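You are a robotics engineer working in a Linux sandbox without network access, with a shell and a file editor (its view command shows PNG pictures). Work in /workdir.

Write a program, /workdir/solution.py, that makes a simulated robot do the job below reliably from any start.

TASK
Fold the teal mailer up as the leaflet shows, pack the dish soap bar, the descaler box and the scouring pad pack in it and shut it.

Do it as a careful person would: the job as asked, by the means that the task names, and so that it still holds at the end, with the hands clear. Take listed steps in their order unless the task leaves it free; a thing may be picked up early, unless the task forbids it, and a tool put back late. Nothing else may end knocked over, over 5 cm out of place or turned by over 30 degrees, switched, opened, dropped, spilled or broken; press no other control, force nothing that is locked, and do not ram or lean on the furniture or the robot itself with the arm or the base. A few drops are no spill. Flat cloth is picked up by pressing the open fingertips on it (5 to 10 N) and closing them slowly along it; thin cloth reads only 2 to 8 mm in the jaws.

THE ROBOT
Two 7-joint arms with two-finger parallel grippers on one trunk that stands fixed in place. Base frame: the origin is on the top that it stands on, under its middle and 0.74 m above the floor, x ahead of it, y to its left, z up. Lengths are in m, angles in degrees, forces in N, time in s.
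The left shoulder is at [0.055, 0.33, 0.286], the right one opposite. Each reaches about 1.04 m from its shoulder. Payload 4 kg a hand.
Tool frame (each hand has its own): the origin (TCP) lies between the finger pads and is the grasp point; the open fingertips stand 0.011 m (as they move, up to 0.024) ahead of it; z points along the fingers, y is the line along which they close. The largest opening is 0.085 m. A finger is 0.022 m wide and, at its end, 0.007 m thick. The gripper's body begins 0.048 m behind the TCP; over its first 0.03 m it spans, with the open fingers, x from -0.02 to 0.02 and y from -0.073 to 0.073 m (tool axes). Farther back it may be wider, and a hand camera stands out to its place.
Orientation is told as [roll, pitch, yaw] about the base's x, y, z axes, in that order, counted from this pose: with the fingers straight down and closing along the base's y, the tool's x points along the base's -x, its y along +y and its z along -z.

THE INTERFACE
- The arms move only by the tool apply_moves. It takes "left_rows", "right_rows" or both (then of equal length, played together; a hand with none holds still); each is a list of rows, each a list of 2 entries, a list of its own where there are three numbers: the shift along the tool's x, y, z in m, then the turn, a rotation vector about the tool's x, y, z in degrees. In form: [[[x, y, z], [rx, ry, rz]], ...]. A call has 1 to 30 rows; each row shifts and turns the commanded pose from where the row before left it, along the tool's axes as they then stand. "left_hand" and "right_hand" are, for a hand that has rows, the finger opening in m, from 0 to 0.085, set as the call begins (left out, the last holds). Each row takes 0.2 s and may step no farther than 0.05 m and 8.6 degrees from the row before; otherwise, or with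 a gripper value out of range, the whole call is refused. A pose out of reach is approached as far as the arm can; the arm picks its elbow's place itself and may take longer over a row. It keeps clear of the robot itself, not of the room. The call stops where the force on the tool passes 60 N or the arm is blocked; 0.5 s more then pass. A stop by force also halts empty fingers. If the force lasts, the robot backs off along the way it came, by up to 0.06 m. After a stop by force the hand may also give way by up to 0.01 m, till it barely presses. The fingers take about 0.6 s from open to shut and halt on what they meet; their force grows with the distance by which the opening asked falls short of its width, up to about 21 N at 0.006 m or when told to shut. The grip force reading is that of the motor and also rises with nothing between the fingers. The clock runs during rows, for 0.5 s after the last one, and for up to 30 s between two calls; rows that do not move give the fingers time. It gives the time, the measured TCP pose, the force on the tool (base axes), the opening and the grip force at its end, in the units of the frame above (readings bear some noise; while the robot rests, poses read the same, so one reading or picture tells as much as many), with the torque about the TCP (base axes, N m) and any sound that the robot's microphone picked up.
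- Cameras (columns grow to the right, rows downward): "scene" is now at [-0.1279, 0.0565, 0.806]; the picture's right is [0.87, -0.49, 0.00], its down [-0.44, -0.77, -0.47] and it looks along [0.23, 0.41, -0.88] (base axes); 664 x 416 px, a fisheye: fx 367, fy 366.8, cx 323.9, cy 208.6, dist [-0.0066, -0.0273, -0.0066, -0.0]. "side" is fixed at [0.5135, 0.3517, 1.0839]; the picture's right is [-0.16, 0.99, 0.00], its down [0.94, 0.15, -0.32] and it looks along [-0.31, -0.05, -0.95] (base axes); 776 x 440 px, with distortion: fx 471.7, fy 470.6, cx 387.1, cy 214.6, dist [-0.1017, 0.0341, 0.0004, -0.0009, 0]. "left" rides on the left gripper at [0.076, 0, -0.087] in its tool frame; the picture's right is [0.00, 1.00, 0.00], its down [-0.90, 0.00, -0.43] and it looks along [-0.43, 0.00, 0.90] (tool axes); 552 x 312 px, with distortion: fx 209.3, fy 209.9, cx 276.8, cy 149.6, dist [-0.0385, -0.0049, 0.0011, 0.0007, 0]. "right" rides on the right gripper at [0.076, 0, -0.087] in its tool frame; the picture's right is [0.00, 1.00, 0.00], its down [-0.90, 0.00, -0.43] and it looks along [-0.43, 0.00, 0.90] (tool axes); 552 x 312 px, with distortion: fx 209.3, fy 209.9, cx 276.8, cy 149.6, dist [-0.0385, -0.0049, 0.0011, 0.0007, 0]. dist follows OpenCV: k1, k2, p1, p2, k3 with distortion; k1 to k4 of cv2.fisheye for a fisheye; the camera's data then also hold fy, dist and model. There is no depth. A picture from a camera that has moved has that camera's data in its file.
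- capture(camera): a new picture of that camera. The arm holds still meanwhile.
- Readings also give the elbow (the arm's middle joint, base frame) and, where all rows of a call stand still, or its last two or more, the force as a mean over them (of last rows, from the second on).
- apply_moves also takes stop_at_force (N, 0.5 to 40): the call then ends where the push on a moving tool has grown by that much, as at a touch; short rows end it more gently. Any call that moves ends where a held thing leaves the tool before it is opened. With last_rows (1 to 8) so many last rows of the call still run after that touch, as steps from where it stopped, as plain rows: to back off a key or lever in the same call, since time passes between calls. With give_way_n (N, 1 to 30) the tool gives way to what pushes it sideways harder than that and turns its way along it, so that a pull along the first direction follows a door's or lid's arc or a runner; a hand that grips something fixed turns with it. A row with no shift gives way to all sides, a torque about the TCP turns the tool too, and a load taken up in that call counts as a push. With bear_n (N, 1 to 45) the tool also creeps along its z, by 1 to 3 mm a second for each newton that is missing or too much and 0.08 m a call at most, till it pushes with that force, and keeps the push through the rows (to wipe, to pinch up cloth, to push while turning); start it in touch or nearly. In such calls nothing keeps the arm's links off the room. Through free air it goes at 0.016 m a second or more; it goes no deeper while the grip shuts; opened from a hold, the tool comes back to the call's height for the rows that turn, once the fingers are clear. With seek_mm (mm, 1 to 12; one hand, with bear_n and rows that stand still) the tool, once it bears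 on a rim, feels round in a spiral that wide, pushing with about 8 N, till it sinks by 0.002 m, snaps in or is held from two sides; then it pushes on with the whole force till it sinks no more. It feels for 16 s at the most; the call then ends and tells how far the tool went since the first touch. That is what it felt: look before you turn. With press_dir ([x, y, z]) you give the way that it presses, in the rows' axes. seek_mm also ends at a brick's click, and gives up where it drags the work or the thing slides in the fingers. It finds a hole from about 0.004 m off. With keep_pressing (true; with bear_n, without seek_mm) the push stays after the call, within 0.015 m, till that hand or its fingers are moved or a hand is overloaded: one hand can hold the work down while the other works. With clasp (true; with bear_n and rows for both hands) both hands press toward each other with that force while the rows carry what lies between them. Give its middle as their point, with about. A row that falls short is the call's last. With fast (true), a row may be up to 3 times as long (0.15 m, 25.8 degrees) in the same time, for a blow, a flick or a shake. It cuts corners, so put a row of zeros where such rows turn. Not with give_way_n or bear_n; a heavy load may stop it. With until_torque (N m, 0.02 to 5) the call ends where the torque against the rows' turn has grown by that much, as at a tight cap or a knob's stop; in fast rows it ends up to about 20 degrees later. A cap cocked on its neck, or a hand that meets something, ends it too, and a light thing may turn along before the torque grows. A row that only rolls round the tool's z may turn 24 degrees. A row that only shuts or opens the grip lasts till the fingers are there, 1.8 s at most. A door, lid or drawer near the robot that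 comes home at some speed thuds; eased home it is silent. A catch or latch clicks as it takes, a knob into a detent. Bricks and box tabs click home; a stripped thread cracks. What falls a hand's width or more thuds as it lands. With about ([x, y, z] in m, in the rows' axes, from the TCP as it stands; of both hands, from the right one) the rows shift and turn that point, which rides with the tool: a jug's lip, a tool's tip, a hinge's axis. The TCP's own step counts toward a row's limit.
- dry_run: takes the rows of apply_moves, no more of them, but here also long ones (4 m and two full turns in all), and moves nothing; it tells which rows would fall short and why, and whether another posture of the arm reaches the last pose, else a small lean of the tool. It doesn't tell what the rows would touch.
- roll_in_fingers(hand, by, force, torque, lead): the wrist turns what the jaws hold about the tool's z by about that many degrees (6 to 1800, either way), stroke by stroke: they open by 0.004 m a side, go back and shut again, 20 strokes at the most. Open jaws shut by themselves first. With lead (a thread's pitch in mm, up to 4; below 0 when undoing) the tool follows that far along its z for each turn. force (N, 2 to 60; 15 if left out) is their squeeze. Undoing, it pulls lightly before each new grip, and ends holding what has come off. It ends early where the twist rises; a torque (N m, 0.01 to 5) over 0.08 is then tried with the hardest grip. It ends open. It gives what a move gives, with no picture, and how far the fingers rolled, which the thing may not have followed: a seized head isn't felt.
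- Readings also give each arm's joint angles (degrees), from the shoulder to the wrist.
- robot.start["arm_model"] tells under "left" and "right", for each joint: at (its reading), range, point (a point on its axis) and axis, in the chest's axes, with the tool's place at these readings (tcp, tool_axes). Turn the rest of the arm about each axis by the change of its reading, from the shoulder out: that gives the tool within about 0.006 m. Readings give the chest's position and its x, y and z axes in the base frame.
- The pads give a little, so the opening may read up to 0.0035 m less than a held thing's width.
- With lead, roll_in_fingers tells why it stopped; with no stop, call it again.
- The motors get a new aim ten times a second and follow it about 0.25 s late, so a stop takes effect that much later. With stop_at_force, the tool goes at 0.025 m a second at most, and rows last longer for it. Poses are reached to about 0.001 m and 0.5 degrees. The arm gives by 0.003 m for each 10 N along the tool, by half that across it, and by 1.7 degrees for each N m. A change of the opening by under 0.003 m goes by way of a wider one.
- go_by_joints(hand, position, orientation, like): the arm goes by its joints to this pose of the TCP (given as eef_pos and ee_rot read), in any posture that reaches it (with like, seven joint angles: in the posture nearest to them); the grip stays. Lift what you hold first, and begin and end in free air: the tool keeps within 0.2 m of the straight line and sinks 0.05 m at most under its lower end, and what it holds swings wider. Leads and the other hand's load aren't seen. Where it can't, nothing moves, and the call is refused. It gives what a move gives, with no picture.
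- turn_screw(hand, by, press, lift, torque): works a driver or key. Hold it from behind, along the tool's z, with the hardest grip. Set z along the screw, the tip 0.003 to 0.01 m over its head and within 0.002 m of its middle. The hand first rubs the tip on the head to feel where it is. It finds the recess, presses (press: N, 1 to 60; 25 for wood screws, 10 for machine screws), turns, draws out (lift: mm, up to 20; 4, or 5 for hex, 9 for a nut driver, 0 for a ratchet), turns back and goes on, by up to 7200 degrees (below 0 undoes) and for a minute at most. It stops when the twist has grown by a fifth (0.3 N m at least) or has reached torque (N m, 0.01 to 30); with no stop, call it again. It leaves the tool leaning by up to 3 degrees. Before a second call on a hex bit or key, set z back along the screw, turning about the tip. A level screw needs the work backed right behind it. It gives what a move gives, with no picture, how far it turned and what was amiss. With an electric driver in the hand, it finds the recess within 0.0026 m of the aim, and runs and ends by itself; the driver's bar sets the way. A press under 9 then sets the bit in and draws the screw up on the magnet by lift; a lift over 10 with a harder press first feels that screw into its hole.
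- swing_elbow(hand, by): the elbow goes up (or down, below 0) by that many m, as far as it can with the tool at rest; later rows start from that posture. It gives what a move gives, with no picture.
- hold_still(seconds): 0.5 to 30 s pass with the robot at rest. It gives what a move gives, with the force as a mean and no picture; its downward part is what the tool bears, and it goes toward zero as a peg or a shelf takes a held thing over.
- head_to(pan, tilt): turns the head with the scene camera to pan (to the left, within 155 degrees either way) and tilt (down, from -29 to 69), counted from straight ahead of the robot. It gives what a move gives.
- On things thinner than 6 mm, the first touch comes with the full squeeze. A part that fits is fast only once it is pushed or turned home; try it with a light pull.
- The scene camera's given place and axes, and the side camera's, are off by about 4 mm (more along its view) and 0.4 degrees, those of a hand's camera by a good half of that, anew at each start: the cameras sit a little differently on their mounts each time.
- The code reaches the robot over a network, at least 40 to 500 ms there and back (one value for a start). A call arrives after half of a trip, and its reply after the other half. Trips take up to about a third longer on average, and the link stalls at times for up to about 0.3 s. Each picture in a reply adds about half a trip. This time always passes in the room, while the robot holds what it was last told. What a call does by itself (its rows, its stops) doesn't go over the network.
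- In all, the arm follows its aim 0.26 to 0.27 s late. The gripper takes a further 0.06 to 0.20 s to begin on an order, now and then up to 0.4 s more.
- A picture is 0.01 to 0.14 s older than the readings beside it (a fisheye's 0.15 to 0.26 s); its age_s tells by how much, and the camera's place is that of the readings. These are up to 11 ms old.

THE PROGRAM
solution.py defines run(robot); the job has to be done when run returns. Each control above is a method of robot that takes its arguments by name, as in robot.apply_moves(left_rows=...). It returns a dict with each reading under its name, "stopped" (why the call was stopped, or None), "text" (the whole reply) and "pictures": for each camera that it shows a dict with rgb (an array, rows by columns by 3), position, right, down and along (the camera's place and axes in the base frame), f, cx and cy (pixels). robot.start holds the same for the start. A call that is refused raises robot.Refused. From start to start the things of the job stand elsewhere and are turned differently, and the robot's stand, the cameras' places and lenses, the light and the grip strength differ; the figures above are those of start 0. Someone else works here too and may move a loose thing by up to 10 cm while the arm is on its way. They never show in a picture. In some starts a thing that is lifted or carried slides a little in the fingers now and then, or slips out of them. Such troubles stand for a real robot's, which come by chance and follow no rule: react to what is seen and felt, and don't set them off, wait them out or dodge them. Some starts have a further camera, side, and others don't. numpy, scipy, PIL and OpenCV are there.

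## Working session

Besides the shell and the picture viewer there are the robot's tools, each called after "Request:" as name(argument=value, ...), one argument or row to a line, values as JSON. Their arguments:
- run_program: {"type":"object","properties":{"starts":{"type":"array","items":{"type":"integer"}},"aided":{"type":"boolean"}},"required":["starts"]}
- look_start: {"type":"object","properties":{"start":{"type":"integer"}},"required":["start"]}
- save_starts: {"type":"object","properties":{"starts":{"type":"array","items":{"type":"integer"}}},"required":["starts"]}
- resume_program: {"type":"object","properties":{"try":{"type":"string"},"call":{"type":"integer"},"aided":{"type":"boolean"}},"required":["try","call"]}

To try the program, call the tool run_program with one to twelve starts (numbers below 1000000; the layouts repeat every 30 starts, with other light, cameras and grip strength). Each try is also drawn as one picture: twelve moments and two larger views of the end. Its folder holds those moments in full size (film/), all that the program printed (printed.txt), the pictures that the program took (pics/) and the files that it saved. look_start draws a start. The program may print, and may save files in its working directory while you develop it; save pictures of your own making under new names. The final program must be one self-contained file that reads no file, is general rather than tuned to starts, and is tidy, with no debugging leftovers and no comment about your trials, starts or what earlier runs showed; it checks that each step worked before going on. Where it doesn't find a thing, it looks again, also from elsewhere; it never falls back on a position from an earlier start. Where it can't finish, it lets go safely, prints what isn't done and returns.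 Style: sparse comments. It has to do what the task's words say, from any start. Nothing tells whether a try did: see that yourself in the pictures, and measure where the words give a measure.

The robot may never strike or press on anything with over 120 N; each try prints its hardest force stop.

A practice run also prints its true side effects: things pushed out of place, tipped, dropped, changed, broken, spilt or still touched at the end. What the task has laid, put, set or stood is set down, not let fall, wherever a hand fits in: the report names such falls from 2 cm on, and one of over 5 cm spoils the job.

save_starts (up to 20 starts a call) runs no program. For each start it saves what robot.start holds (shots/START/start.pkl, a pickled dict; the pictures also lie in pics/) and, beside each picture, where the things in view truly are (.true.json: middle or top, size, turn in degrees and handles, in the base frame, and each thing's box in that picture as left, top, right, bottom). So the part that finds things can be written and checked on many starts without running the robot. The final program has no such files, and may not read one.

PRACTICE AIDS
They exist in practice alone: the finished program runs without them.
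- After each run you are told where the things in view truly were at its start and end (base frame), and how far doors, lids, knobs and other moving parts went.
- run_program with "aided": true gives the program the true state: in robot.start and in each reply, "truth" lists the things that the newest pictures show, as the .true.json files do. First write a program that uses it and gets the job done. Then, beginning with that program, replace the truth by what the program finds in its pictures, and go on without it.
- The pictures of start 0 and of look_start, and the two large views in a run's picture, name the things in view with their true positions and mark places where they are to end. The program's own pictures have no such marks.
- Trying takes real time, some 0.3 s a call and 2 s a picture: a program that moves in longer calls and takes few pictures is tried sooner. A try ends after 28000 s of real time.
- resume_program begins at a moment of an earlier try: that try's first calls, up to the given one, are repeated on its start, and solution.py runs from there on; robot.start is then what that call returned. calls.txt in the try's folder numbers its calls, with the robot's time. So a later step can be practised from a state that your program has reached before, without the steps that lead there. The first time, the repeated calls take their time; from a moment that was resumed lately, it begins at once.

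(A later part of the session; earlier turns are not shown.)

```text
truly, parts that move: teal mailer left front ear turns from 90 (shut) to 0 (open) degrees: -0 at the start, -31.7 to 156.9 on the way, 89.5 at the end; teal mailer left inner wall turns from 90 (shut) to 0 (open) degrees: 0 at the start, 0 to 108.4 on the way, 98.6 at the end; teal mailer left wall top turns from 90 (shut) to 0 (open) degrees: 0 at the start, 0 to 98.2 on the way, 80.8 at the end; teal mailer left outer wall turns from 90 (shut) to 0 (open) degrees: -0 at the start, -3.9 to 90.3 on the way, 89.7 at the end; teal mailer front wall turns from 90 (shut) to 0 (open) degrees: -0 at the start, -0 to 148.4 on the way, 85.4 at the end; teal mailer right front ear turns from 90 (shut) to 0 (open) degrees: -0 at the start, -31.7 to 156.4 on the way, 89.5 at the end; teal mailer right inner wall turns from 90 (shut) to 0 (open) degrees: 0 at the start, 0 to 110.8 on the way, 100 at the end; teal mailer right wall top turns from 90 (shut) to 0 (open) degrees: 0 at the start, 0 to 81.2 on the way, 79.4 at the end

start 123: the program ran to its end; ended at 1239 s after 771 calls; force stops 0; side effects: none; picture: runs/074_start123/film.png
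truly, at the start (base frame, m): teal mailer middle [0.344, -0.399, 0.002], turned 102.0 degrees; dish soap bar middle [0.196, 0.122, 0.009], turned 137.0 degrees; teal mailer inside top [0.34, -0.399, 0.003], turned 102.0 degrees; descaler box middle [0.27, 0.299, 0.008], turned 84.0 degrees; scouring pad pack middle [0.06, -0.121, 0.008], turned 62.0 degrees; teal mailer left inner wall middle [0.388, -0.603, 0.002], turned to 0.0 degrees (shut 90.0, open 0.0); teal mailer left wall top middle [0.38, -0.565, 0.002], turned to 0.0 degrees (shut 90.0, open 0.0); teal mailer left outer wall middle [0.371, -0.526, 0.002], turned to -0.0 degrees (shut 90.0, open 0.0); teal mailer left front ear middle [0.453, -0.491, 0.002], turned to -0.0 degrees (shut 90.0, open 0.0); union nut middle [0.41, 0.07, 0.013], turned 92.0 degrees; teal mailer left back ear middle [0.282, -0.528, 0.002], turned to 0.0 degrees (shut 90.0, open 0.0); teal mailer right inner wall middle [0.301, -0.194, 0.002], turned to 0.0 degrees (shut 90.0, open 0.0); teal mailer front wall middle [0.431, -0.38, 0.002], turned to -0.0 degrees (shut 90.0, open 0.0); teal mailer right wall top middle [0.309, -0.232, 0.002], turned to 0.0 degrees (shut 90.0, open 0.0); teal mailer left lid wing middle [0.195, -0.542, 0.002], turned to 0.0 degrees (shut 90.0, open 0.0); teal mailer back wall middle [0.257, -0.417, 0.002], turned to -0.0 degrees (shut 90.0, open 0.0)
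truly, at the end (base frame, m): teal mailer middle [0.427, -0.177, 0.002], turned 53.0 degrees; dish soap bar middle [0.426, -0.173, 0.012], turned 144.0 degrees; teal mailer inside top [0.424, -0.175, 0.003], turned 53.0 degrees; descaler box middle [0.424, -0.177, 0.028], turned -37.0 degrees; scouring pad pack middle [0.426, -0.172, 0.044], turned 143.0 degrees; teal mailer lid middle [0.427, -0.177, 0.072], turned to 91.3 degrees (shut 90.0, open 0.0); teal mailer left wall top middle [0.373, -0.249, 0.075], turned to 80.6 degrees (shut 90.0, open 0.0); teal mailer right wall top middle [0.482, -0.105, 0.075], turned to 79.8 degrees (shut 90.0, open 0.0); teal mailer back wall middle [0.386, -0.146, 0.038], turned to 91.0 degrees (shut 90.0, open 0.0); teal mailer left lid wing middle [0.377, -0.241, 0.046], turned to 91.5 degrees (shut 90.0, open 0.0); teal mailer right lid wing middle [0.474, -0.112, 0.046], turned to 94.0 degrees (shut 90.0, open 0.0); teal mailer left inner wall middle [0.376, -0.246, 0.04], turned to 98.8 degrees (shut 90.0, open 0.0); teal mailer right inner wall middle [0.479, -0.108, 0.04], turned to 99.5 degrees (shut 90.0, open 0.0); teal mailer left back ear middle [0.351, -0.232, 0.036], turned to 89.5 degrees (shut 90.0, open 0.0); teal mailer right back ear middle [0.459, -0.088, 0.036], turned to 89.5 degrees (shut 90.0, open 0.0); teal mailer tuck flap middle [0.467, -0.207, 0.037], turned to 88.4 degrees (shut 90.0, open 0.0)
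truly, parts that move: teal mailer left inner wall turns from 90 (shut) to 0 (open) degrees: 0 at the start, 0 to 110.3 on the way, 98.8 at the end; teal mailer left wall top turns from 90 (shut) to 0 (open) degrees: 0 at the start, 0 to 98.1 on the way, 80.6 at the end; teal mailer left outer wall turns from 90 (shut) to 0 (open) degrees: -0 at the start, -5.1 to 90.3 on the way, 89.7 at the end; teal mailer left front ear turns from 90 (shut) to 0 (open) degrees: -0 at the start, -31.4 to 153.4 on the way, 89.5 at the end; teal mailer left back ear turns from 90 (shut) to 0 (open) degrees: 0 at the start, -20.4 to 161.6 on the way, 89.5 at the end; teal mailer right inner wall turns from 90 (shut) to 0 (open) degrees: 0 at the start, 0 to 111.4 on the way, 99.5 at the end; teal mailer front wall turns from 90 (shut) to 0 (open) degrees: -0 at the start, -0 to 148.4 on the way, 89.3 at the end; teal mailer right wall top turns from 90 (shut) to 0 (open) degrees: 0 at the start, 0 to 81.5 on the way, 79.8 at the end

start 124: the program ran to its end; ended at 1574 s after 890 calls; force stops 0; side effects: none; picture: runs/074_start124/film.png
truly, at the start (base frame, m): teal mailer middle [0.09, -0.136, 0.002], turned 31.0 degrees; dish soap bar middle [0.386, 0.326, 0.009], turned -128.0 degrees; teal mailer inside top [0.088, -0.132, 0.003], turned 31.0 degrees; descaler box middle [0.49, 0.139, 0.008], turned -50.0 degrees; scouring pad pack middle [0.241, 0.194, 0.008], turned 32.0 degrees; union nut middle [0.375, 0.007, 0.013], turned 47.0 degrees; teal mailer right inner wall middle [0.269, -0.028, 0.002], turned to 0.0 degrees (shut 90.0, open 0.0); teal mailer right front ear middle [0.232, -0.153, 0.002], turned to -0.0 degrees (shut 90.0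, open 0.0); teal mailer right wall top middle [0.235, -0.048, 0.002], turned to 0.0 degrees (shut 90.0, open 0.0); teal mailer right outer wall middle [0.201, -0.069, 0.002], turned to -0.0 degrees (shut 90.0, open 0.0)
truly, at the end (base frame, m): teal mailer middle [0.211, -0.093, 0.002], turned -109.0 degrees; dish soap bar middle [0.217, -0.095, 0.012], turned 161.0 degrees; teal mailer inside top [0.215, -0.094, 0.003], turned -109.0 degrees; descaler box middle [0.214, -0.093, 0.028], turned 161.0 degrees; scouring pad pack middle [0.214, -0.096, 0.044], turned -19.0 degrees; teal mailer right wall top middle [0.182, -0.178, 0.075], turned to 85.1 degrees (shut 90.0, open 0.0); teal mailer lid middle [0.211, -0.093, 0.073], turned to 90.7 degrees (shut 90.0, open 0.0); teal mailer right lid wing middle [0.186, -0.17, 0.046], turned to 93.5 degrees (shut 90.0, open 0.0); teal mailer right back ear middle [0.208, -0.188, 0.036], turned to 89.5 degrees (shut 90.0, open 0.0); teal mailer right inner wall middle [0.183, -0.175, 0.039], turned to 94.3 degrees (shut 90.0, open 0.0); teal mailer right outer wall middle [0.18, -0.181, 0.038], turned to 89.6 degrees (shut 90.0, open 0.0); teal mailer back wall middle [0.26, -0.11, 0.038], turned to 91.0 degrees (shut 90.0, open 0.0); teal mailer right front ear middle [0.154, -0.169, 0.037], turned to 89.5 degrees (shut 90.0, open 0.0); teal mailer left wall top middle [0.241, -0.008, 0.075], turned to 81.0 degrees (shut 90.0, open 0.0); teal mailer tuck flap middle [0.164, -0.077, 0.038], turned to 89.0 degrees (shut 90.0, open 0.0); teal mailer front wall middle [0.161, -0.076, 0.038], turned to 89.3 degrees (shut 90.0, open 0.0)
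truly, parts that move: teal mailer right inner wall turns from 90 (shut) to 0 (open) degrees: 0 at the start, 0 to 122.3 on the way, 94.3 at the end; teal mailer right front ear turns from 90 (shut) to 0 (open) degrees: -0 at the start, -27.9 to 157.1 on the way, 89.5 at the end; teal mailer right wall top turns from 90 (shut) to 0 (open) degrees: 0 at the start, 0 to 87.5 on the way, 85.1 at the end; teal mailer right outer wall turns from 90 (shut) to 0 (open) degrees: -0 at the start, -0.6 to 90.3 on the way, 89.6 at the end; teal mailer right back ear turns from 90 (shut) to 0 (open) degrees: 0 at the start, -6.8 to 150.2 on the way, 89.5 at the end; teal mailer right lid wing turns from 90 (shut) to 0 (open) degrees: 0 at the start, 0 to 166.1 on the way, 93.5 at the end; teal mailer front wall turns from 90 (shut) to 0 (open) degrees: -0 at the start, -0 to 147.5 on the way, 89.3 at the end; teal mailer back wall turns from 90 (shut) to 0 (open) degrees: -0 at the start, -0 to 146.1 on the way, 91 at the end

start 125: the program ran to its end; ended at 1578 s after 877 calls; force stops 0; side effects: none; picture: runs/074_start125/film.png
truly, at the start (base frame, m): teal mailer middle [0.253, -0.268, 0.002], turned 106.0 degrees; dish soap bar middle [0.139, 0.244, 0.009], turned -168.0 degrees; teal mailer inside top [0.249, -0.269, 0.003], turned 106.0 degrees; descaler box middle [0.12, 0.099, 0.008], turned 17.0 degrees; scouring pad pack middle [0.274, 0.078, 0.008], turned -145.0 degrees; union nut middle [0.36, 0.07, 0.013], turned 92.0 degrees; teal mailer left front ear middle [0.369, -0.353, 0.002], turned to -0.0 degrees (shut 90.0, open 0.0); teal mailer left inner wall middle [0.311, -0.469, 0.002], turned to 0.0 degrees (shut 90.0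, open 0.0); teal mailer left wall top middle [0.3, -0.431, 0.002], turned to 0.0 degrees (shut 90.0, open 0.0); teal mailer left outer wall middle [0.289, -0.393, 0.002], turned to -0.0 degrees (shut 90.0, open 0.0); teal mailer right front ear middle [0.306, -0.135, 0.002], turned to -0.0 degrees (shut 90.0, open 0.0); teal mailer front wall middle [0.338, -0.243, 0.002], turned to -0.0 degrees (shut 90.0, open 0.0); teal mailer right inner wall middle [0.195, -0.067, 0.002], turned to 0.0 degrees (shut 90.0, open 0.0); teal mailer right wall top middle [0.206, -0.105, 0.002], turned to 0.0 degrees (shut 90.0, open 0.0); teal mailer left back ear middle [0.2, -0.401, 0.002], turned to 0.0 degrees (shut 90.0, open 0.0); teal mailer right outer wall middle [0.217, -0.143, 0.002], turned to -0.0 degrees (shut 90.0, open 0.0)
truly, at the end (base frame, m): teal mailer middle [0.311, -0.307, 0.002], turned -30.0 degrees; dish soap bar middle [0.314, -0.302, 0.012], turned 60.0 degrees; teal mailer inside top [0.313, -0.304, 0.003], turned -30.0 degrees; descaler box middle [0.315, -0.306, 0.028], turned -120.0 degrees; scouring pad pack middle [0.312, -0.302, 0.044], turned -120.0 degrees; teal mailer right wall top middle [0.389, -0.352, 0.075], turned to 78.5 degrees (shut 90.0, open 0.0); teal mailer lid middle [0.311, -0.307, 0.073], turned to 90.5 degrees (shut 90.0, open 0.0); teal mailer right lid wing middle [0.381, -0.346, 0.046], turned to 93.2 degrees (shut 90.0, open 0.0); teal mailer right inner wall middle [0.385, -0.35, 0.04], turned to 100.8 degrees (shut 90.0, open 0.0); teal mailer right outer wall middle [0.392, -0.354, 0.038], turned to 89.7 degrees (shut 90.0, open 0.0); teal mailer right back ear middle [0.403, -0.327, 0.036], turned to 89.5 degrees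 (shut 90.0, open 0.0); teal mailer right front ear middle [0.374, -0.378, 0.037], turned to 89.5 degrees (shut 90.0, open 0.0); union nut middle [0.36, 0.07, 0.013], turned 92.0 degrees; teal mailer back wall middle [0.336, -0.262, 0.038], turned to 91.0 degrees (shut 90.0, open 0.0); teal mailer left wall top middle [0.232, -0.262, 0.075], turned to 80.8 degrees (shut 90.0, open 0.0); teal mailer tuck flap middle [0.286, -0.35, 0.039], turned to 89.2 degrees (shut 90.0, open 0.0)
truly, parts that move: teal mailer left front ear turns from 90 (shut) to 0 (open) degrees: -0 at the start, -31.6 to 154.4 on the way, 89.5 at the end; teal mailer left inner wall turns from 90 (shut) to 0 (open) degrees: 0 at the start, 0 to 109.7 on the way, 98.6 at the end; teal mailer left wall top turns from 90 (shut) to 0 (open) degrees: 0 at the start, 0 to 98 on the way, 80.8 at the end; teal mailer left outer wall turns from 90 (shut) to 0 (open) degrees: -0 at the start, -5.4 to 90 on the way, 89.7 at the end; teal mailer right front ear turns from 90 (shut) to 0 (open) degrees: -0 at the start, -31.6 to 154.8 on the way, 89.5 at the end; teal mailer front wall turns from 90 (shut) to 0 (open) degrees: -0 at the start, -0 to 148.4 on the way, 89.2 at the end; teal mailer right inner wall turns from 90 (shut) to 0 (open) degrees: 0 at the start, 0 to 117.3 on the way, 100.8 at the end; teal mailer right wall top turns from 90 (shut) to 0 (open) degrees: 0 at the start, 0 to 80.7 on the way, 78.5 at the end

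start 129: the program ran to its end; ended at 872 s after 504 calls; force stops 0; side effects: none; picture: runs/074_start129/film.png
truly, at the start (base frame, m): teal mailer middle [0.146, -0.139, 0.002], turned 16.0 degrees; dish soap bar middle [0.303, 0.407, 0.009], turned -90.0 degrees; teal mailer inside top [0.145, -0.135, 0.003], turned 16.0 degrees; descaler box middle [0.695, 0.262, 0.008], turned 111.0 degrees; scouring pad pack middle [0.388, 0.316, 0.008], turned -56.0 degrees; teal mailer right front ear middle [0.279, -0.193, 0.002], turned to -0.0 degrees (shut 90.0, open 0.0); teal mailer right inner wall middle [0.348, -0.082, 0.002], turned to 0.0 degrees (shut 90.0, open 0.0); union nut middle [0.516, 0.078, 0.013], turned 47.0 degrees; teal mailer right wall top middle [0.31, -0.093, 0.002], turned to 0.0 degrees (shut 90.0, open 0.0); teal mailer right outer wall middle [0.271, -0.104, 0.002], turned to -0.0 degrees (shut 90.0, open 0.0); teal mailer front wall middle [0.171, -0.225, 0.002], turned to -0.0 degrees (shut 90.0, open 0.0)
truly, at the end (base frame, m): teal mailer middle [0.298, 0.039, 0.002], turned -20.0 degrees; dish soap bar middle [0.303, 0.407, 0.009], turned -90.0 degrees; teal mailer inside top [0.299, 0.043, 0.003], turned -20.0 degrees; descaler box middle [0.695, 0.262, 0.008], turned 111.0 degrees; scouring pad pack middle [0.388, 0.316, 0.008], turned -56.0 degrees; teal mailer front wall middle [0.278, -0.014, 0.038], turned to 83.9 degrees (shut 90.0, open 0.0); teal mailer left front ear middle [0.171, 0.022, 0.036], turned to -10.5 degrees (shut 90.0, open 0.0); teal mailer right front ear middle [0.373, -0.024, 0.039], turned to 82.2 degrees (shut 90.0, open 0.0); teal mailer lid middle [0.328, 0.122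, 0.12], turned to -0.6 degrees (shut 90.0, open 0.0); teal mailer back wall middle [0.319, 0.098, 0.037], turned to 73.4 degrees (shut 90.0, open 0.0); teal mailer left outer wall middle [0.176, 0.085, 0.002], turned to 0.1 degrees (shut 90.0, open 0.0); teal mailer right outer wall middle [0.419, -0.006, 0.002], turned to 0.3 degrees (shut 90.0, open 0.0); teal mailer left lid wing middle [0.226, 0.16, 0.119], turned to 0.1 degrees (shut 90.0, open 0.0); teal mailer right lid wing middle [0.43, 0.084, 0.119], turned to 0.0 degrees (shut 90.0, open 0.0); teal mailer right back ear middle [0.424, 0.056, 0.036], turned to 6.9 degrees (shut 90.0, open 0.0); teal mailer left back ear middle [0.214, 0.139, 0.035], turned to -5.0 degrees (shut 90.0, open 0.0)
truly, parts that move: teal mailer right front ear turns from 90 (shut) to 0 (open) degrees: -0 at the start, -28.5 to 149.1 on the way, 82.2 at the end; teal mailer right inner wall turns from 90 (shut) to 0 (open) degrees: 0 at the start, -0.1 to 6.9 on the way, 0.2 at the end; teal mailer right wall top turns from 90 (shut) to 0 (open) degrees: 0 at the start, 0 to 27.1 on the way, 27.1 at the end; teal mailer right outer wall turns from 90 (shut) to 0 (open) degrees: -0 at the start, -3.2 to 3.8 on the way, 0.3 at the end; teal mailer front wall turns from 90 (shut) to 0 (open) degrees: -0 at the start, -0 to 147.6 on the way, 83.9 at the end; teal mailer right back ear turns from 90 (shut) to 0 (open) degrees: 0 at the start, -20.6 to 20.7 on the way, 6.9 at the end; teal mailer right lid wing turns from 90 (shut) to 0 (open) degrees: 0 at the start, 0 to 0.1 on the way, 0 at the end; teal mailer back wall turns from 90 (shut) to 0 (open) degrees: -0 at the start, -0 to 145.8 on the way, 73.4 at the end

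start 131: the program ran to its end; ended at 2412 s after 1268 calls; force stops 0; side effects: parcel soap on the floor; parcel descaler on the floor; parcel pads on the floor; picture: runs/074_start131/film.png
truly, at the start (base frame, m): teal mailer middle [0.269, -0.382, 0.002], turned 48.0 degrees; dish soap bar middle [0.038, 0.229, 0.009], turned 174.0 degrees; teal mailer inside top [0.266, -0.379, 0.003], turned 48.0 degrees; descaler box middle [0.281, 0.327, 0.008], turned 180.0 degrees; scouring pad pack middle [0.217, 0.173, 0.008], turned 14.0 degrees; union nut middle [0.36, 0.07, 0.013], turned 92.0 degrees; teal mailer right front ear middle [0.41, -0.357, 0.002], turned to -0.0 degrees (shut 90.0, open 0.0); teal mailer front wall middle [0.335, -0.442, 0.002], turned to -0.0 degrees (shut 90.0, open 0.0); teal mailer right outer wall middle [0.356, -0.286, 0.002], turned to -0.0 degrees (shut 90.0, open 0.0); teal mailer right wall top middle [0.383, -0.256, 0.002], turned to 0.0 degrees (shut 90.0, open 0.0); teal mailer right inner wall middle [0.41, -0.227, 0.002], turned to 0.0 degrees (shut 90.0, open 0.0); teal mailer left front ear middle [0.258, -0.525, 0.002], turned to -0.0 degrees (shut 90.0, open 0.0); teal mailer right lid wing middle [0.212, -0.183, 0.002], turned to 0.0 degrees (shut 90.0, open 0.0); teal mailer right back ear middle [0.28, -0.239, 0.002], turned to 0.0 degrees (shut 90.0, open 0.0); teal mailer back wall middle [0.203, -0.322, 0.002], turned to -0.0 degrees (shut 90.0, open 0.0); teal mailer left outer wall middle [0.182, -0.478, 0.002], turned to -0.0 degrees (shut 90.0, open 0.0)
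truly, at the end (base frame, m): teal mailer middle [0.564, -0.4, -0.647], turned 122.0 degrees; dish soap bar middle [0.6, -0.364, -0.707], turned 128.0 degrees; teal mailer inside top [0.567, -0.399, -0.645], turned 122.0 degrees; descaler box middle [0.636, -0.37, -0.703], turned -61.0 degrees; scouring pad pack middle [0.63, -0.422, -0.709], turned 40.0 degrees; union nut middle [0.36, 0.07, 0.013], turned 92.0 degrees
truly, parts that move: teal mailer right front ear turns from 90 (shut) to 0 (open) degrees: -0 at the start, -36.2 to 155.9 on the way, 89.4 at the end; teal mailer front wall turns from 90 (shut) to 0 (open) degrees: -0 at the start, -0 to 149.4 on the way, 82.9 at the end; teal mailer right outer wall turns from 90 (shut) to 0 (open) degrees: -0 at the start, -0 to 90.4 on the way, 89.6 at the end; teal mailer right wall top turns from 90 (shut) to 0 (open) degrees: 0 at the start, 0 to 88.3 on the way, 85.7 at the end; teal mailer right inner wall turns from 90 (shut) to 0 (open) degrees: 0 at the start, 0 to 123.6 on the way, 93.7 at the end; teal mailer left front ear turns from 90 (shut) to 0 (open) degrees: -0 at the start, -36.2 to 158.8 on the way, 89.5 at the end; teal mailer right lid wing turns from 90 (shut) to 0 (open) degrees: 0 at the start, -0.9 to 166.4 on the way, 94 at the end; teal mailer right back ear turns from 90 (shut) to 0 (open) degrees: 0 at the start, -21.8 to 150.5 on the way, 89.5 at the end

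start 133: the program ran to its end; ended at 1425 s after 833 calls; force stops 0; side effects: none; picture: runs/074_start133/film.png
truly, at the start (base frame, m): teal mailer middle [0.289, -0.324, 0.002], turned 123.0 degrees; dish soap bar middle [0.022, 0.213, 0.009], turned -39.0 degrees; teal mailer inside top [0.286, -0.326, 0.003], turned 123.0 degrees; descaler box middle [0.243, 0.236, 0.008], turned -63.0 degrees; scouring pad pack middle [0.144, -0.031, 0.008], turned -109.0 degrees; union nut middle [0.36, 0.07, 0.013], turned 92.0 degrees; teal mailer left inner wall middle [0.403, -0.5, 0.002], turned to 0.0 degrees (shut 90.0, open 0.0); teal mailer left wall top middle [0.381, -0.467, 0.002], turned to 0.0 degrees (shut 90.0, open 0.0); teal mailer left outer wall middle [0.36, -0.433, 0.002], turned to -0.0 degrees (shut 90.0, open 0.0); teal mailer left front ear middle [0.424, -0.372, 0.002], turned to -0.0 degrees (shut 90.0, open 0.0); teal mailer left back ear middle [0.277, -0.467, 0.002], turned to 0.0 degrees (shut 90.0, open 0.0); teal mailer right front ear middle [0.301, -0.182, 0.002], turned to -0.0 degrees (shut 90.0, open 0.0); teal mailer front wall middle [0.363, -0.276, 0.002], turned to -0.0 degrees (shut 90.0, open 0.0); teal mailer left lid wing middle [0.201, -0.511, 0.002], turned to 0.0 degrees (shut 90.0, open 0.0); teal mailer back wall middle [0.214, -0.373, 0.002], turned to -0.0 degrees (shut 90.0, open 0.0); teal mailer right inner wall middle [0.175, -0.149, 0.002], turned to 0.0 degrees (shut 90.0, open 0.0)
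truly, at the end (base frame, m): teal mailer middle [0.358, -0.385, 0.002], turned 23.0 degrees; dish soap bar middle [0.354, -0.38, 0.012], turned -66.0 degrees; teal mailer inside top [0.356, -0.381, 0.003], turned 23.0 degrees; descaler box middle [0.354, -0.383, 0.028], turned 113.0 degrees; scouring pad pack middle [0.356, -0.38, 0.044], turned -67.0 degrees; teal mailer left wall top middle [0.275, -0.421, 0.075], turned to 81.0 degrees (shut 90.0, open 0.0); teal mailer lid middle [0.358, -0.385, 0.073], turned to 91.0 degrees (shut 90.0, open 0.0); teal mailer left lid wing middle [0.281, -0.416, 0.046], turned to 89.2 degrees (shut 90.0, open 0.0); teal mailer left inner wall middle [0.278, -0.419, 0.04], turned to 98.4 degrees (shut 90.0, open 0.0); teal mailer left outer wall middle [0.272, -0.422, 0.038], turned to 89.7 degrees (shut 90.0, open 0.0); teal mailer left back ear middle [0.264, -0.395, 0.036], turned to 89.5 degrees (shut 90.0, open 0.0); teal mailer left front ear middle [0.287, -0.448, 0.037], turned to 89.5 degrees (shut 90.0, open 0.0); teal mailer back wall middle [0.337, -0.337, 0.038], turned to 91.0 degrees (shut 90.0, open 0.0); teal mailer tuck flap middle [0.378, -0.431, 0.038], turned to 88.6 degrees (shut 90.0, open 0.0); teal mailer front wall middle [0.379, -0.433, 0.038], turned to 89.3 degrees (shut 90.0, open 0.0); teal mailer right wall top middle [0.44, -0.349, 0.075], turned to 79.2 degrees (shut 90.0, open 0.0)
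truly, parts that move: teal mailer left inner wall turns from 90 (shut) to 0 (open) degrees: 0 at the start, 0 to 109.1 on the way, 98.4 at the end; teal mailer left wall top turns from 90 (shut) to 0 (open) degrees: 0 at the start, 0 to 98.1 on the way, 81 at the end; teal mailer left outer wall turns from 90 (shut) to 0 (open) degrees: -0 at the start, -11.1 to 90.3 on the way, 89.7 at the end; teal mailer left front ear turns from 90 (shut) to 0 (open) degrees: -0 at the start, -29.2 to 156.7 on the way, 89.5 at the end; teal mailer left back ear turns from 90 (shut) to 0 (open) degrees: 0 at the start, -21 to 160.1 on the way, 89.5 at the end; teal mailer right front ear turns from 90 (shut) to 0 (open) degrees: -0 at the start, -29.2 to 152.2 on the way, 89.5 at the end; teal mailer front wall turns from 90 (shut) to 0 (open) degrees: -0 at the start, -0 to 147.8 on the way, 89.3 at the end; teal mailer left lid wing turns from 90 (shut) to 0 (open) degrees: 0 at the start, -1.2 to 159.1 on the way, 89.2 at the end

start 139: the program ran to its end; ended at 1628 s after 944 calls; force stops 0; side effects: none; picture: runs/074_start139/film.png
truly, at the start (base frame, m): teal mailer middle [0.218, -0.295, 0.002], turned 102.0 degrees; dish soap bar middle [0.022, 0.173, 0.009], turned 93.0 degrees; teal mailer inside top [0.215, -0.295, 0.003], turned 102.0 degrees; descaler box middle [0.234, 0.261, 0.008], turned -163.0 degrees; scouring pad pack middle [0.142, 0.171, 0.008], turned 172.0 degrees; union nut middle [0.31, 0.17, 0.013], turned 92.0 degrees; teal mailer front wall middle [0.305, -0.276, 0.002], turned to -0.0 degrees (shut 90.0, open 0.0); teal mailer left front ear middle [0.328, -0.386, 0.002], turned to -0.0 degrees (shut 90.0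, open 0.0); teal mailer right front ear middle [0.28, -0.165, 0.002], turned to -0.0 degrees (shut 90.0, open 0.0); teal mailer left outer wall middle [0.246, -0.422, 0.002], turned to -0.0 degrees (shut 90.0, open 0.0); teal mailer left wall top middle [0.255, -0.46, 0.002], turned to 0.0 degrees (shut 90.0, open 0.0); teal mailer left inner wall middle [0.263, -0.499, 0.002], turned to 0.0 degrees (shut 90.0, open 0.0); teal mailer right outer wall middle [0.191, -0.168, 0.002], turned to -0.0 degrees (shut 90.0, open 0.0); teal mailer right inner wall middle [0.174, -0.09, 0.002], turned to 0.0 degrees (shut 90.0, open 0.0)
truly, at the end (base frame, m): teal mailer middle [0.315, -0.357, 0.002], turned 15.0 degrees; dish soap bar middle [0.311, -0.354, 0.012], turned 103.0 degrees; teal mailer inside top [0.314, -0.353, 0.003], turned 15.0 degrees; descaler box middle [0.311, -0.356, 0.028], turned 103.0 degrees; scouring pad pack middle [0.315, -0.353, 0.044], turned -77.0 degrees; teal mailer right wall top middle [0.402, -0.334, 0.075], turned to 84.1 degrees (shut 90.0, open 0.0); teal mailer lid middle [0.315, -0.357, 0.072], turned to 91.5 degrees (shut 90.0, open 0.0); teal mailer right lid wing middle [0.392, -0.334, 0.045], turned to 93.0 degrees (shut 90.0, open 0.0); teal mailer right back ear middle [0.395, -0.306, 0.036], turned to 89.5 degrees (shut 90.0, open 0.0); teal mailer back wall middle [0.302, -0.307, 0.038], turned to 91.0 degrees (shut 90.0, open 0.0); teal mailer right inner wall middle [0.398, -0.335, 0.039], turned to 95.3 degrees (shut 90.0, open 0.0); teal mailer right outer wall middle [0.405, -0.333, 0.038], turned to 89.6 degrees (shut 90.0, open 0.0); teal mailer right front ear middle [0.411, -0.367, 0.039], turned to 89.5 degrees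 (shut 90.0, open 0.0); teal mailer left wall top middle [0.228, -0.38, 0.075], turned to 81.2 degrees (shut 90.0, open 0.0); teal mailer tuck flap middle [0.328, -0.405, 0.037], turned to 88.0 degrees (shut 90.0, open 0.0); teal mailer front wall middle [0.33, -0.412, 0.037], turned to 82.4 degrees (shut 90.0, open 0.0)
truly, parts that move: teal mailer front wall turns from 90 (shut) to 0 (open) degrees: -0 at the start, -0 to 148.1 on the way, 82.4 at the end; teal mailer left front ear turns from 90 (shut) to 0 (open) degrees: -0 at the start, -30.6 to 154.2 on the way, 89.5 at the end; teal mailer right front ear turns from 90 (shut) to 0 (open) degrees: -0 at the start, -30.6 to 148.9 on the way, 89.5 at the end; teal mailer left outer wall turns from 90 (shut) to 0 (open) degrees: -0 at the start, -5.2 to 90.2 on the way, 89.7 at the end; teal mailer left wall top turns from 90 (shut) to 0 (open) degrees: 0 at the start, 0 to 98.1 on the way, 81.2 at the end; teal mailer left inner wall turns from 90 (shut) to 0 (open) degrees: 0 at the start, 0 to 104.5 on the way, 98.3 at the end; teal mailer right outer wall turns from 90 (shut) to 0 (open) degrees: -0 at the start, -0.1 to 90.3 on the way, 89.6 at the end; teal mailer right inner wall turns from 90 (shut) to 0 (open) degrees: 0 at the start, 0 to 121.7 on the way, 95.3 at the end

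start 140: the program ran to its end; ended at 1456 s after 882 calls; force stops 0; side effects: none; picture: runs/074_start140/film.png
truly, at the start (base frame, m): teal mailer middle [0.253, -0.019, 0.002], turned 93.0 degrees; dish soap bar middle [0.254, 0.475, 0.009], turned 57.0 degrees; teal mailer inside top [0.249, -0.02, 0.003], turned 93.0 degrees; descaler box middle [-0.003, 0.202, 0.008], turned 38.0 degrees; scouring pad pack middle [0.221, 0.384, 0.008], turned -179.0 degrees; teal mailer right front ear middle [0.335, 0.098, 0.002], turned to -0.0 degrees (shut 90.0, open 0.0); teal mailer front wall middle [0.342, -0.015, 0.002], turned to -0.0 degrees (shut 90.0, open 0.0); teal mailer right outer wall middle [0.247, 0.11, 0.002], turned to -0.0 degrees (shut 90.0, open 0.0); teal mailer right wall top middle [0.245, 0.15, 0.002], turned to 0.0 degrees (shut 90.0, open 0.0); teal mailer right inner wall middle [0.243, 0.189, 0.002], turned to 0.0 degrees (shut 90.0, open 0.0); teal mailer left front ear middle [0.346, -0.128, 0.002], turned to -0.0 degrees (shut 90.0, open 0.0); teal mailer right back ear middle [0.16, 0.089, 0.002], turned to 0.0 degrees (shut 90.0, open 0.0); teal mailer back wall middle [0.164, -0.024, 0.002], turned to -0.0 degrees (shut 90.0, open 0.0); teal mailer left outer wall middle [0.26, -0.149, 0.002], turned to -0.0 degrees (shut 90.0, open 0.0); union nut middle [0.31, 0.32, 0.013], turned 92.0 degrees; teal mailer left wall top middle [0.262, -0.189, 0.002], turned to 0.0 degrees (shut 90.0, open 0.0)
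truly, at the end (base frame, m): teal mailer middle [0.3, -0.229, 0.002], turned 19.0 degrees; dish soap bar middle [0.299, -0.224, 0.012], turned -71.0 degrees; teal mailer inside top [0.299, -0.225, 0.003], turned 19.0 degrees; descaler box middle [0.298, -0.226, 0.028], turned 109.0 degrees; scouring pad pack middle [0.299, -0.225, 0.044], turned 109.0 degrees; teal mailer right wall top middle [0.385, -0.2, 0.075], turned to 80.6 degrees (shut 90.0, open 0.0); teal mailer lid middle [0.3, -0.228, 0.072], turned to 91.7 degrees (shut 90.0, open 0.0); teal mailer right lid wing middle [0.375, -0.201, 0.045], turned to 93.2 degrees (shut 90.0, open 0.0); teal mailer right inner wall middle [0.382, -0.201, 0.04], turned to 98.8 degrees (shut 90.0, open 0.0); teal mailer right outer wall middle [0.388, -0.199, 0.038], turned to 89.7 degrees (shut 90.0, open 0.0); teal mailer right front ear middle [0.395, -0.228, 0.037], turned to 89.5 degrees (shut 90.0, open 0.0); teal mailer back wall middle [0.283, -0.179, 0.038], turned to 90.9 degrees (shut 90.0, open 0.0); teal mailer left wall top middle [0.214, -0.257, 0.075], turned to 78.5 degrees (shut 90.0, open 0.0); teal mailer front wall middle [0.317, -0.279, 0.038], turned to 89.4 degrees (shut 90.0, open 0.0); teal mailer tuck flap middle [0.316, -0.276, 0.037], turned to 88.0 degrees (shut 90.0, open 0.0); teal mailer left lid wing middle [0.222, -0.252, 0.045], turned to 91.9 degrees (shut 90.0, open 0.0)
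truly, parts that move: teal mailer right front ear turns from 90 (shut) to 0 (open) degrees: -0 at the start, -28.1 to 156.9 on the way, 89.5 at the end; teal mailer front wall turns from 90 (shut) to 0 (open) degrees: -0 at the start, -0 to 147.5 on the way, 89.4 at the end; teal mailer right outer wall turns from 90 (shut) to 0 (open) degrees: -0 at the start, -6.6 to 89.8 on the way, 89.7 at the end; teal mailer right wall top turns from 90 (shut) to 0 (open) degrees: 0 at the start, 0 to 98 on the way, 80.6 at the end; teal mailer right inner wall turns from 90 (shut) to 0 (open) degrees: 0 at the start, 0 to 100.2 on the way, 98.8 at the end; teal mailer left front ear turns from 90 (shut) to 0 (open) degrees: -0 at the start, -28.1 to 155 on the way, 89.5 at the end; teal mailer right back ear turns from 90 (shut) to 0 (open) degrees: 0 at the start, -21.5 to 159.8 on the way, 89.5 at the end; teal mailer back wall turns from 90 (shut) to 0 (open) degrees: -0 at the start, -0 to 146.1 on the way, 90.9 at the end

start 141: the program ran to its end; ended at 1622 s after 847 calls; force stops 0; side effects: none; picture: runs/074_start141/film.png
truly, at the start (base frame, m): teal mailer middle [0.26, -0.245, 0.002], turned 99.0 degrees; dish soap bar middle [0.245, 0.291, 0.009], turned 48.0 degrees; teal mailer inside top [0.256, -0.245, 0.003], turned 99.0 degrees; descaler box middle [0.269, 0.174, 0.008], turned 153.0 degrees; scouring pad pack middle [0.101, -0.006, 0.008], turned -87.0 degrees; union nut middle [0.36, 0.07, 0.013], turned 92.0 degrees; teal mailer left front ear middle [0.365, -0.342, 0.002], turned to -0.0 degrees (shut 90.0, open 0.0); teal mailer front wall middle [0.348, -0.23, 0.002], turned to -0.0 degrees (shut 90.0, open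 0.0); teal mailer left outer wall middle [0.282, -0.373, 0.002], turned to -0.0 degrees (shut 90.0, open 0.0); teal mailer right front ear middle [0.328, -0.118, 0.002], turned to -0.0 degrees (shut 90.0, open 0.0); teal mailer right inner wall middle [0.226, -0.038, 0.002], turned to 0.0 degrees (shut 90.0, open 0.0); teal mailer left wall top middle [0.288, -0.412, 0.002], turned to 0.0 degrees (shut 90.0, open 0.0); teal mailer right wall top middle [0.233, -0.077, 0.002], turned to 0.0 degrees (shut 90.0, open 0.0); teal mailer left inner wall middle [0.295, -0.451, 0.002], turned to 0.0 degrees (shut 90.0, open 0.0); teal mailer right outer wall middle [0.239, -0.116, 0.002], turned to -0.0 degrees (shut 90.0, open 0.0); teal mailer left back ear middle [0.193, -0.371, 0.002], turned to 0.0 degrees (shut 90.0, open 0.0)
truly, at the end (base frame, m): teal mailer middle [0.314, -0.331, 0.002], turned -40.0 degrees; dish soap bar middle [0.32, -0.327, 0.012], turned 51.0 degrees; teal mailer inside top [0.317, -0.328, 0.003], turned -40.0 degrees; descaler box middle [0.316, -0.328, 0.028], turned 50.0 degrees; scouring pad pack middle [0.317, -0.326, 0.044], turned -130.0 degrees; teal mailer right wall top middle [0.384, -0.389, 0.075], turned to 78.4 degrees (shut 90.0, open 0.0); teal mailer lid middle [0.315, -0.33, 0.072], turned to 92.3 degrees (shut 90.0, open 0.0); teal mailer right lid wing middle [0.378, -0.38, 0.045], turned to 94.0 degrees (shut 90.0, open 0.0); teal mailer right inner wall middle [0.381, -0.386, 0.04], turned to 100.9 degrees (shut 90.0, open 0.0); teal mailer right back ear middle [0.402, -0.366, 0.036], turned to 89.5 degrees (shut 90.0, open 0.0); teal mailer right outer wall middle [0.386, -0.391, 0.038], turned to 89.7 degrees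 (shut 90.0, open 0.0); teal mailer right front ear middle [0.365, -0.411, 0.037], turned to 89.5 degrees (shut 90.0, open 0.0); teal mailer back wall middle [0.348, -0.291, 0.038], turned to 90.4 degrees (shut 90.0, open 0.0); union nut middle [0.36, 0.07, 0.013], turned 92.0 degrees; teal mailer left wall top middle [0.245, -0.273, 0.075], turned to 81.6 degrees (shut 90.0, open 0.0); teal mailer tuck flap middle [0.283, -0.369, 0.037], turned to 87.3 degrees (shut 90.0, open 0.0)
truly, parts that move: teal mailer left front ear turns from 90 (shut) to 0 (open) degrees: -0 at the start, -32.1 to 155.3 on the way, 89.5 at the end; teal mailer front wall turns from 90 (shut) to 0 (open) degrees: -0 at the start, -0 to 148.5 on the way, 90 at the end; teal mailer left outer wall turns from 90 (shut) to 0 (open) degrees: -0 at the start, -4.8 to 90 on the way, 89.7 at the end; teal mailer right front ear turns from 90 (shut) to 0 (open) degrees: -0 at the start, -32.1 to 153.4 on the way, 89.5 at the end; teal mailer right inner wall turns from 90 (shut) to 0 (open) degrees: 0 at the start, 0 to 113.4 on the way, 100.9 at the end; teal mailer left wall top turns from 90 (shut) to 0 (open) degrees: 0 at the start, 0 to 98 on the way, 81.6 at the end; teal mailer right wall top turns from 90 (shut) to 0 (open) degrees: 0 at the start, 0 to 80.2 on the way, 78.4 at the end; teal mailer left inner wall turns from 90 (shut) to 0 (open) degrees: 0 at the start, 0 to 105.9 on the way, 97.8 at the end
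```

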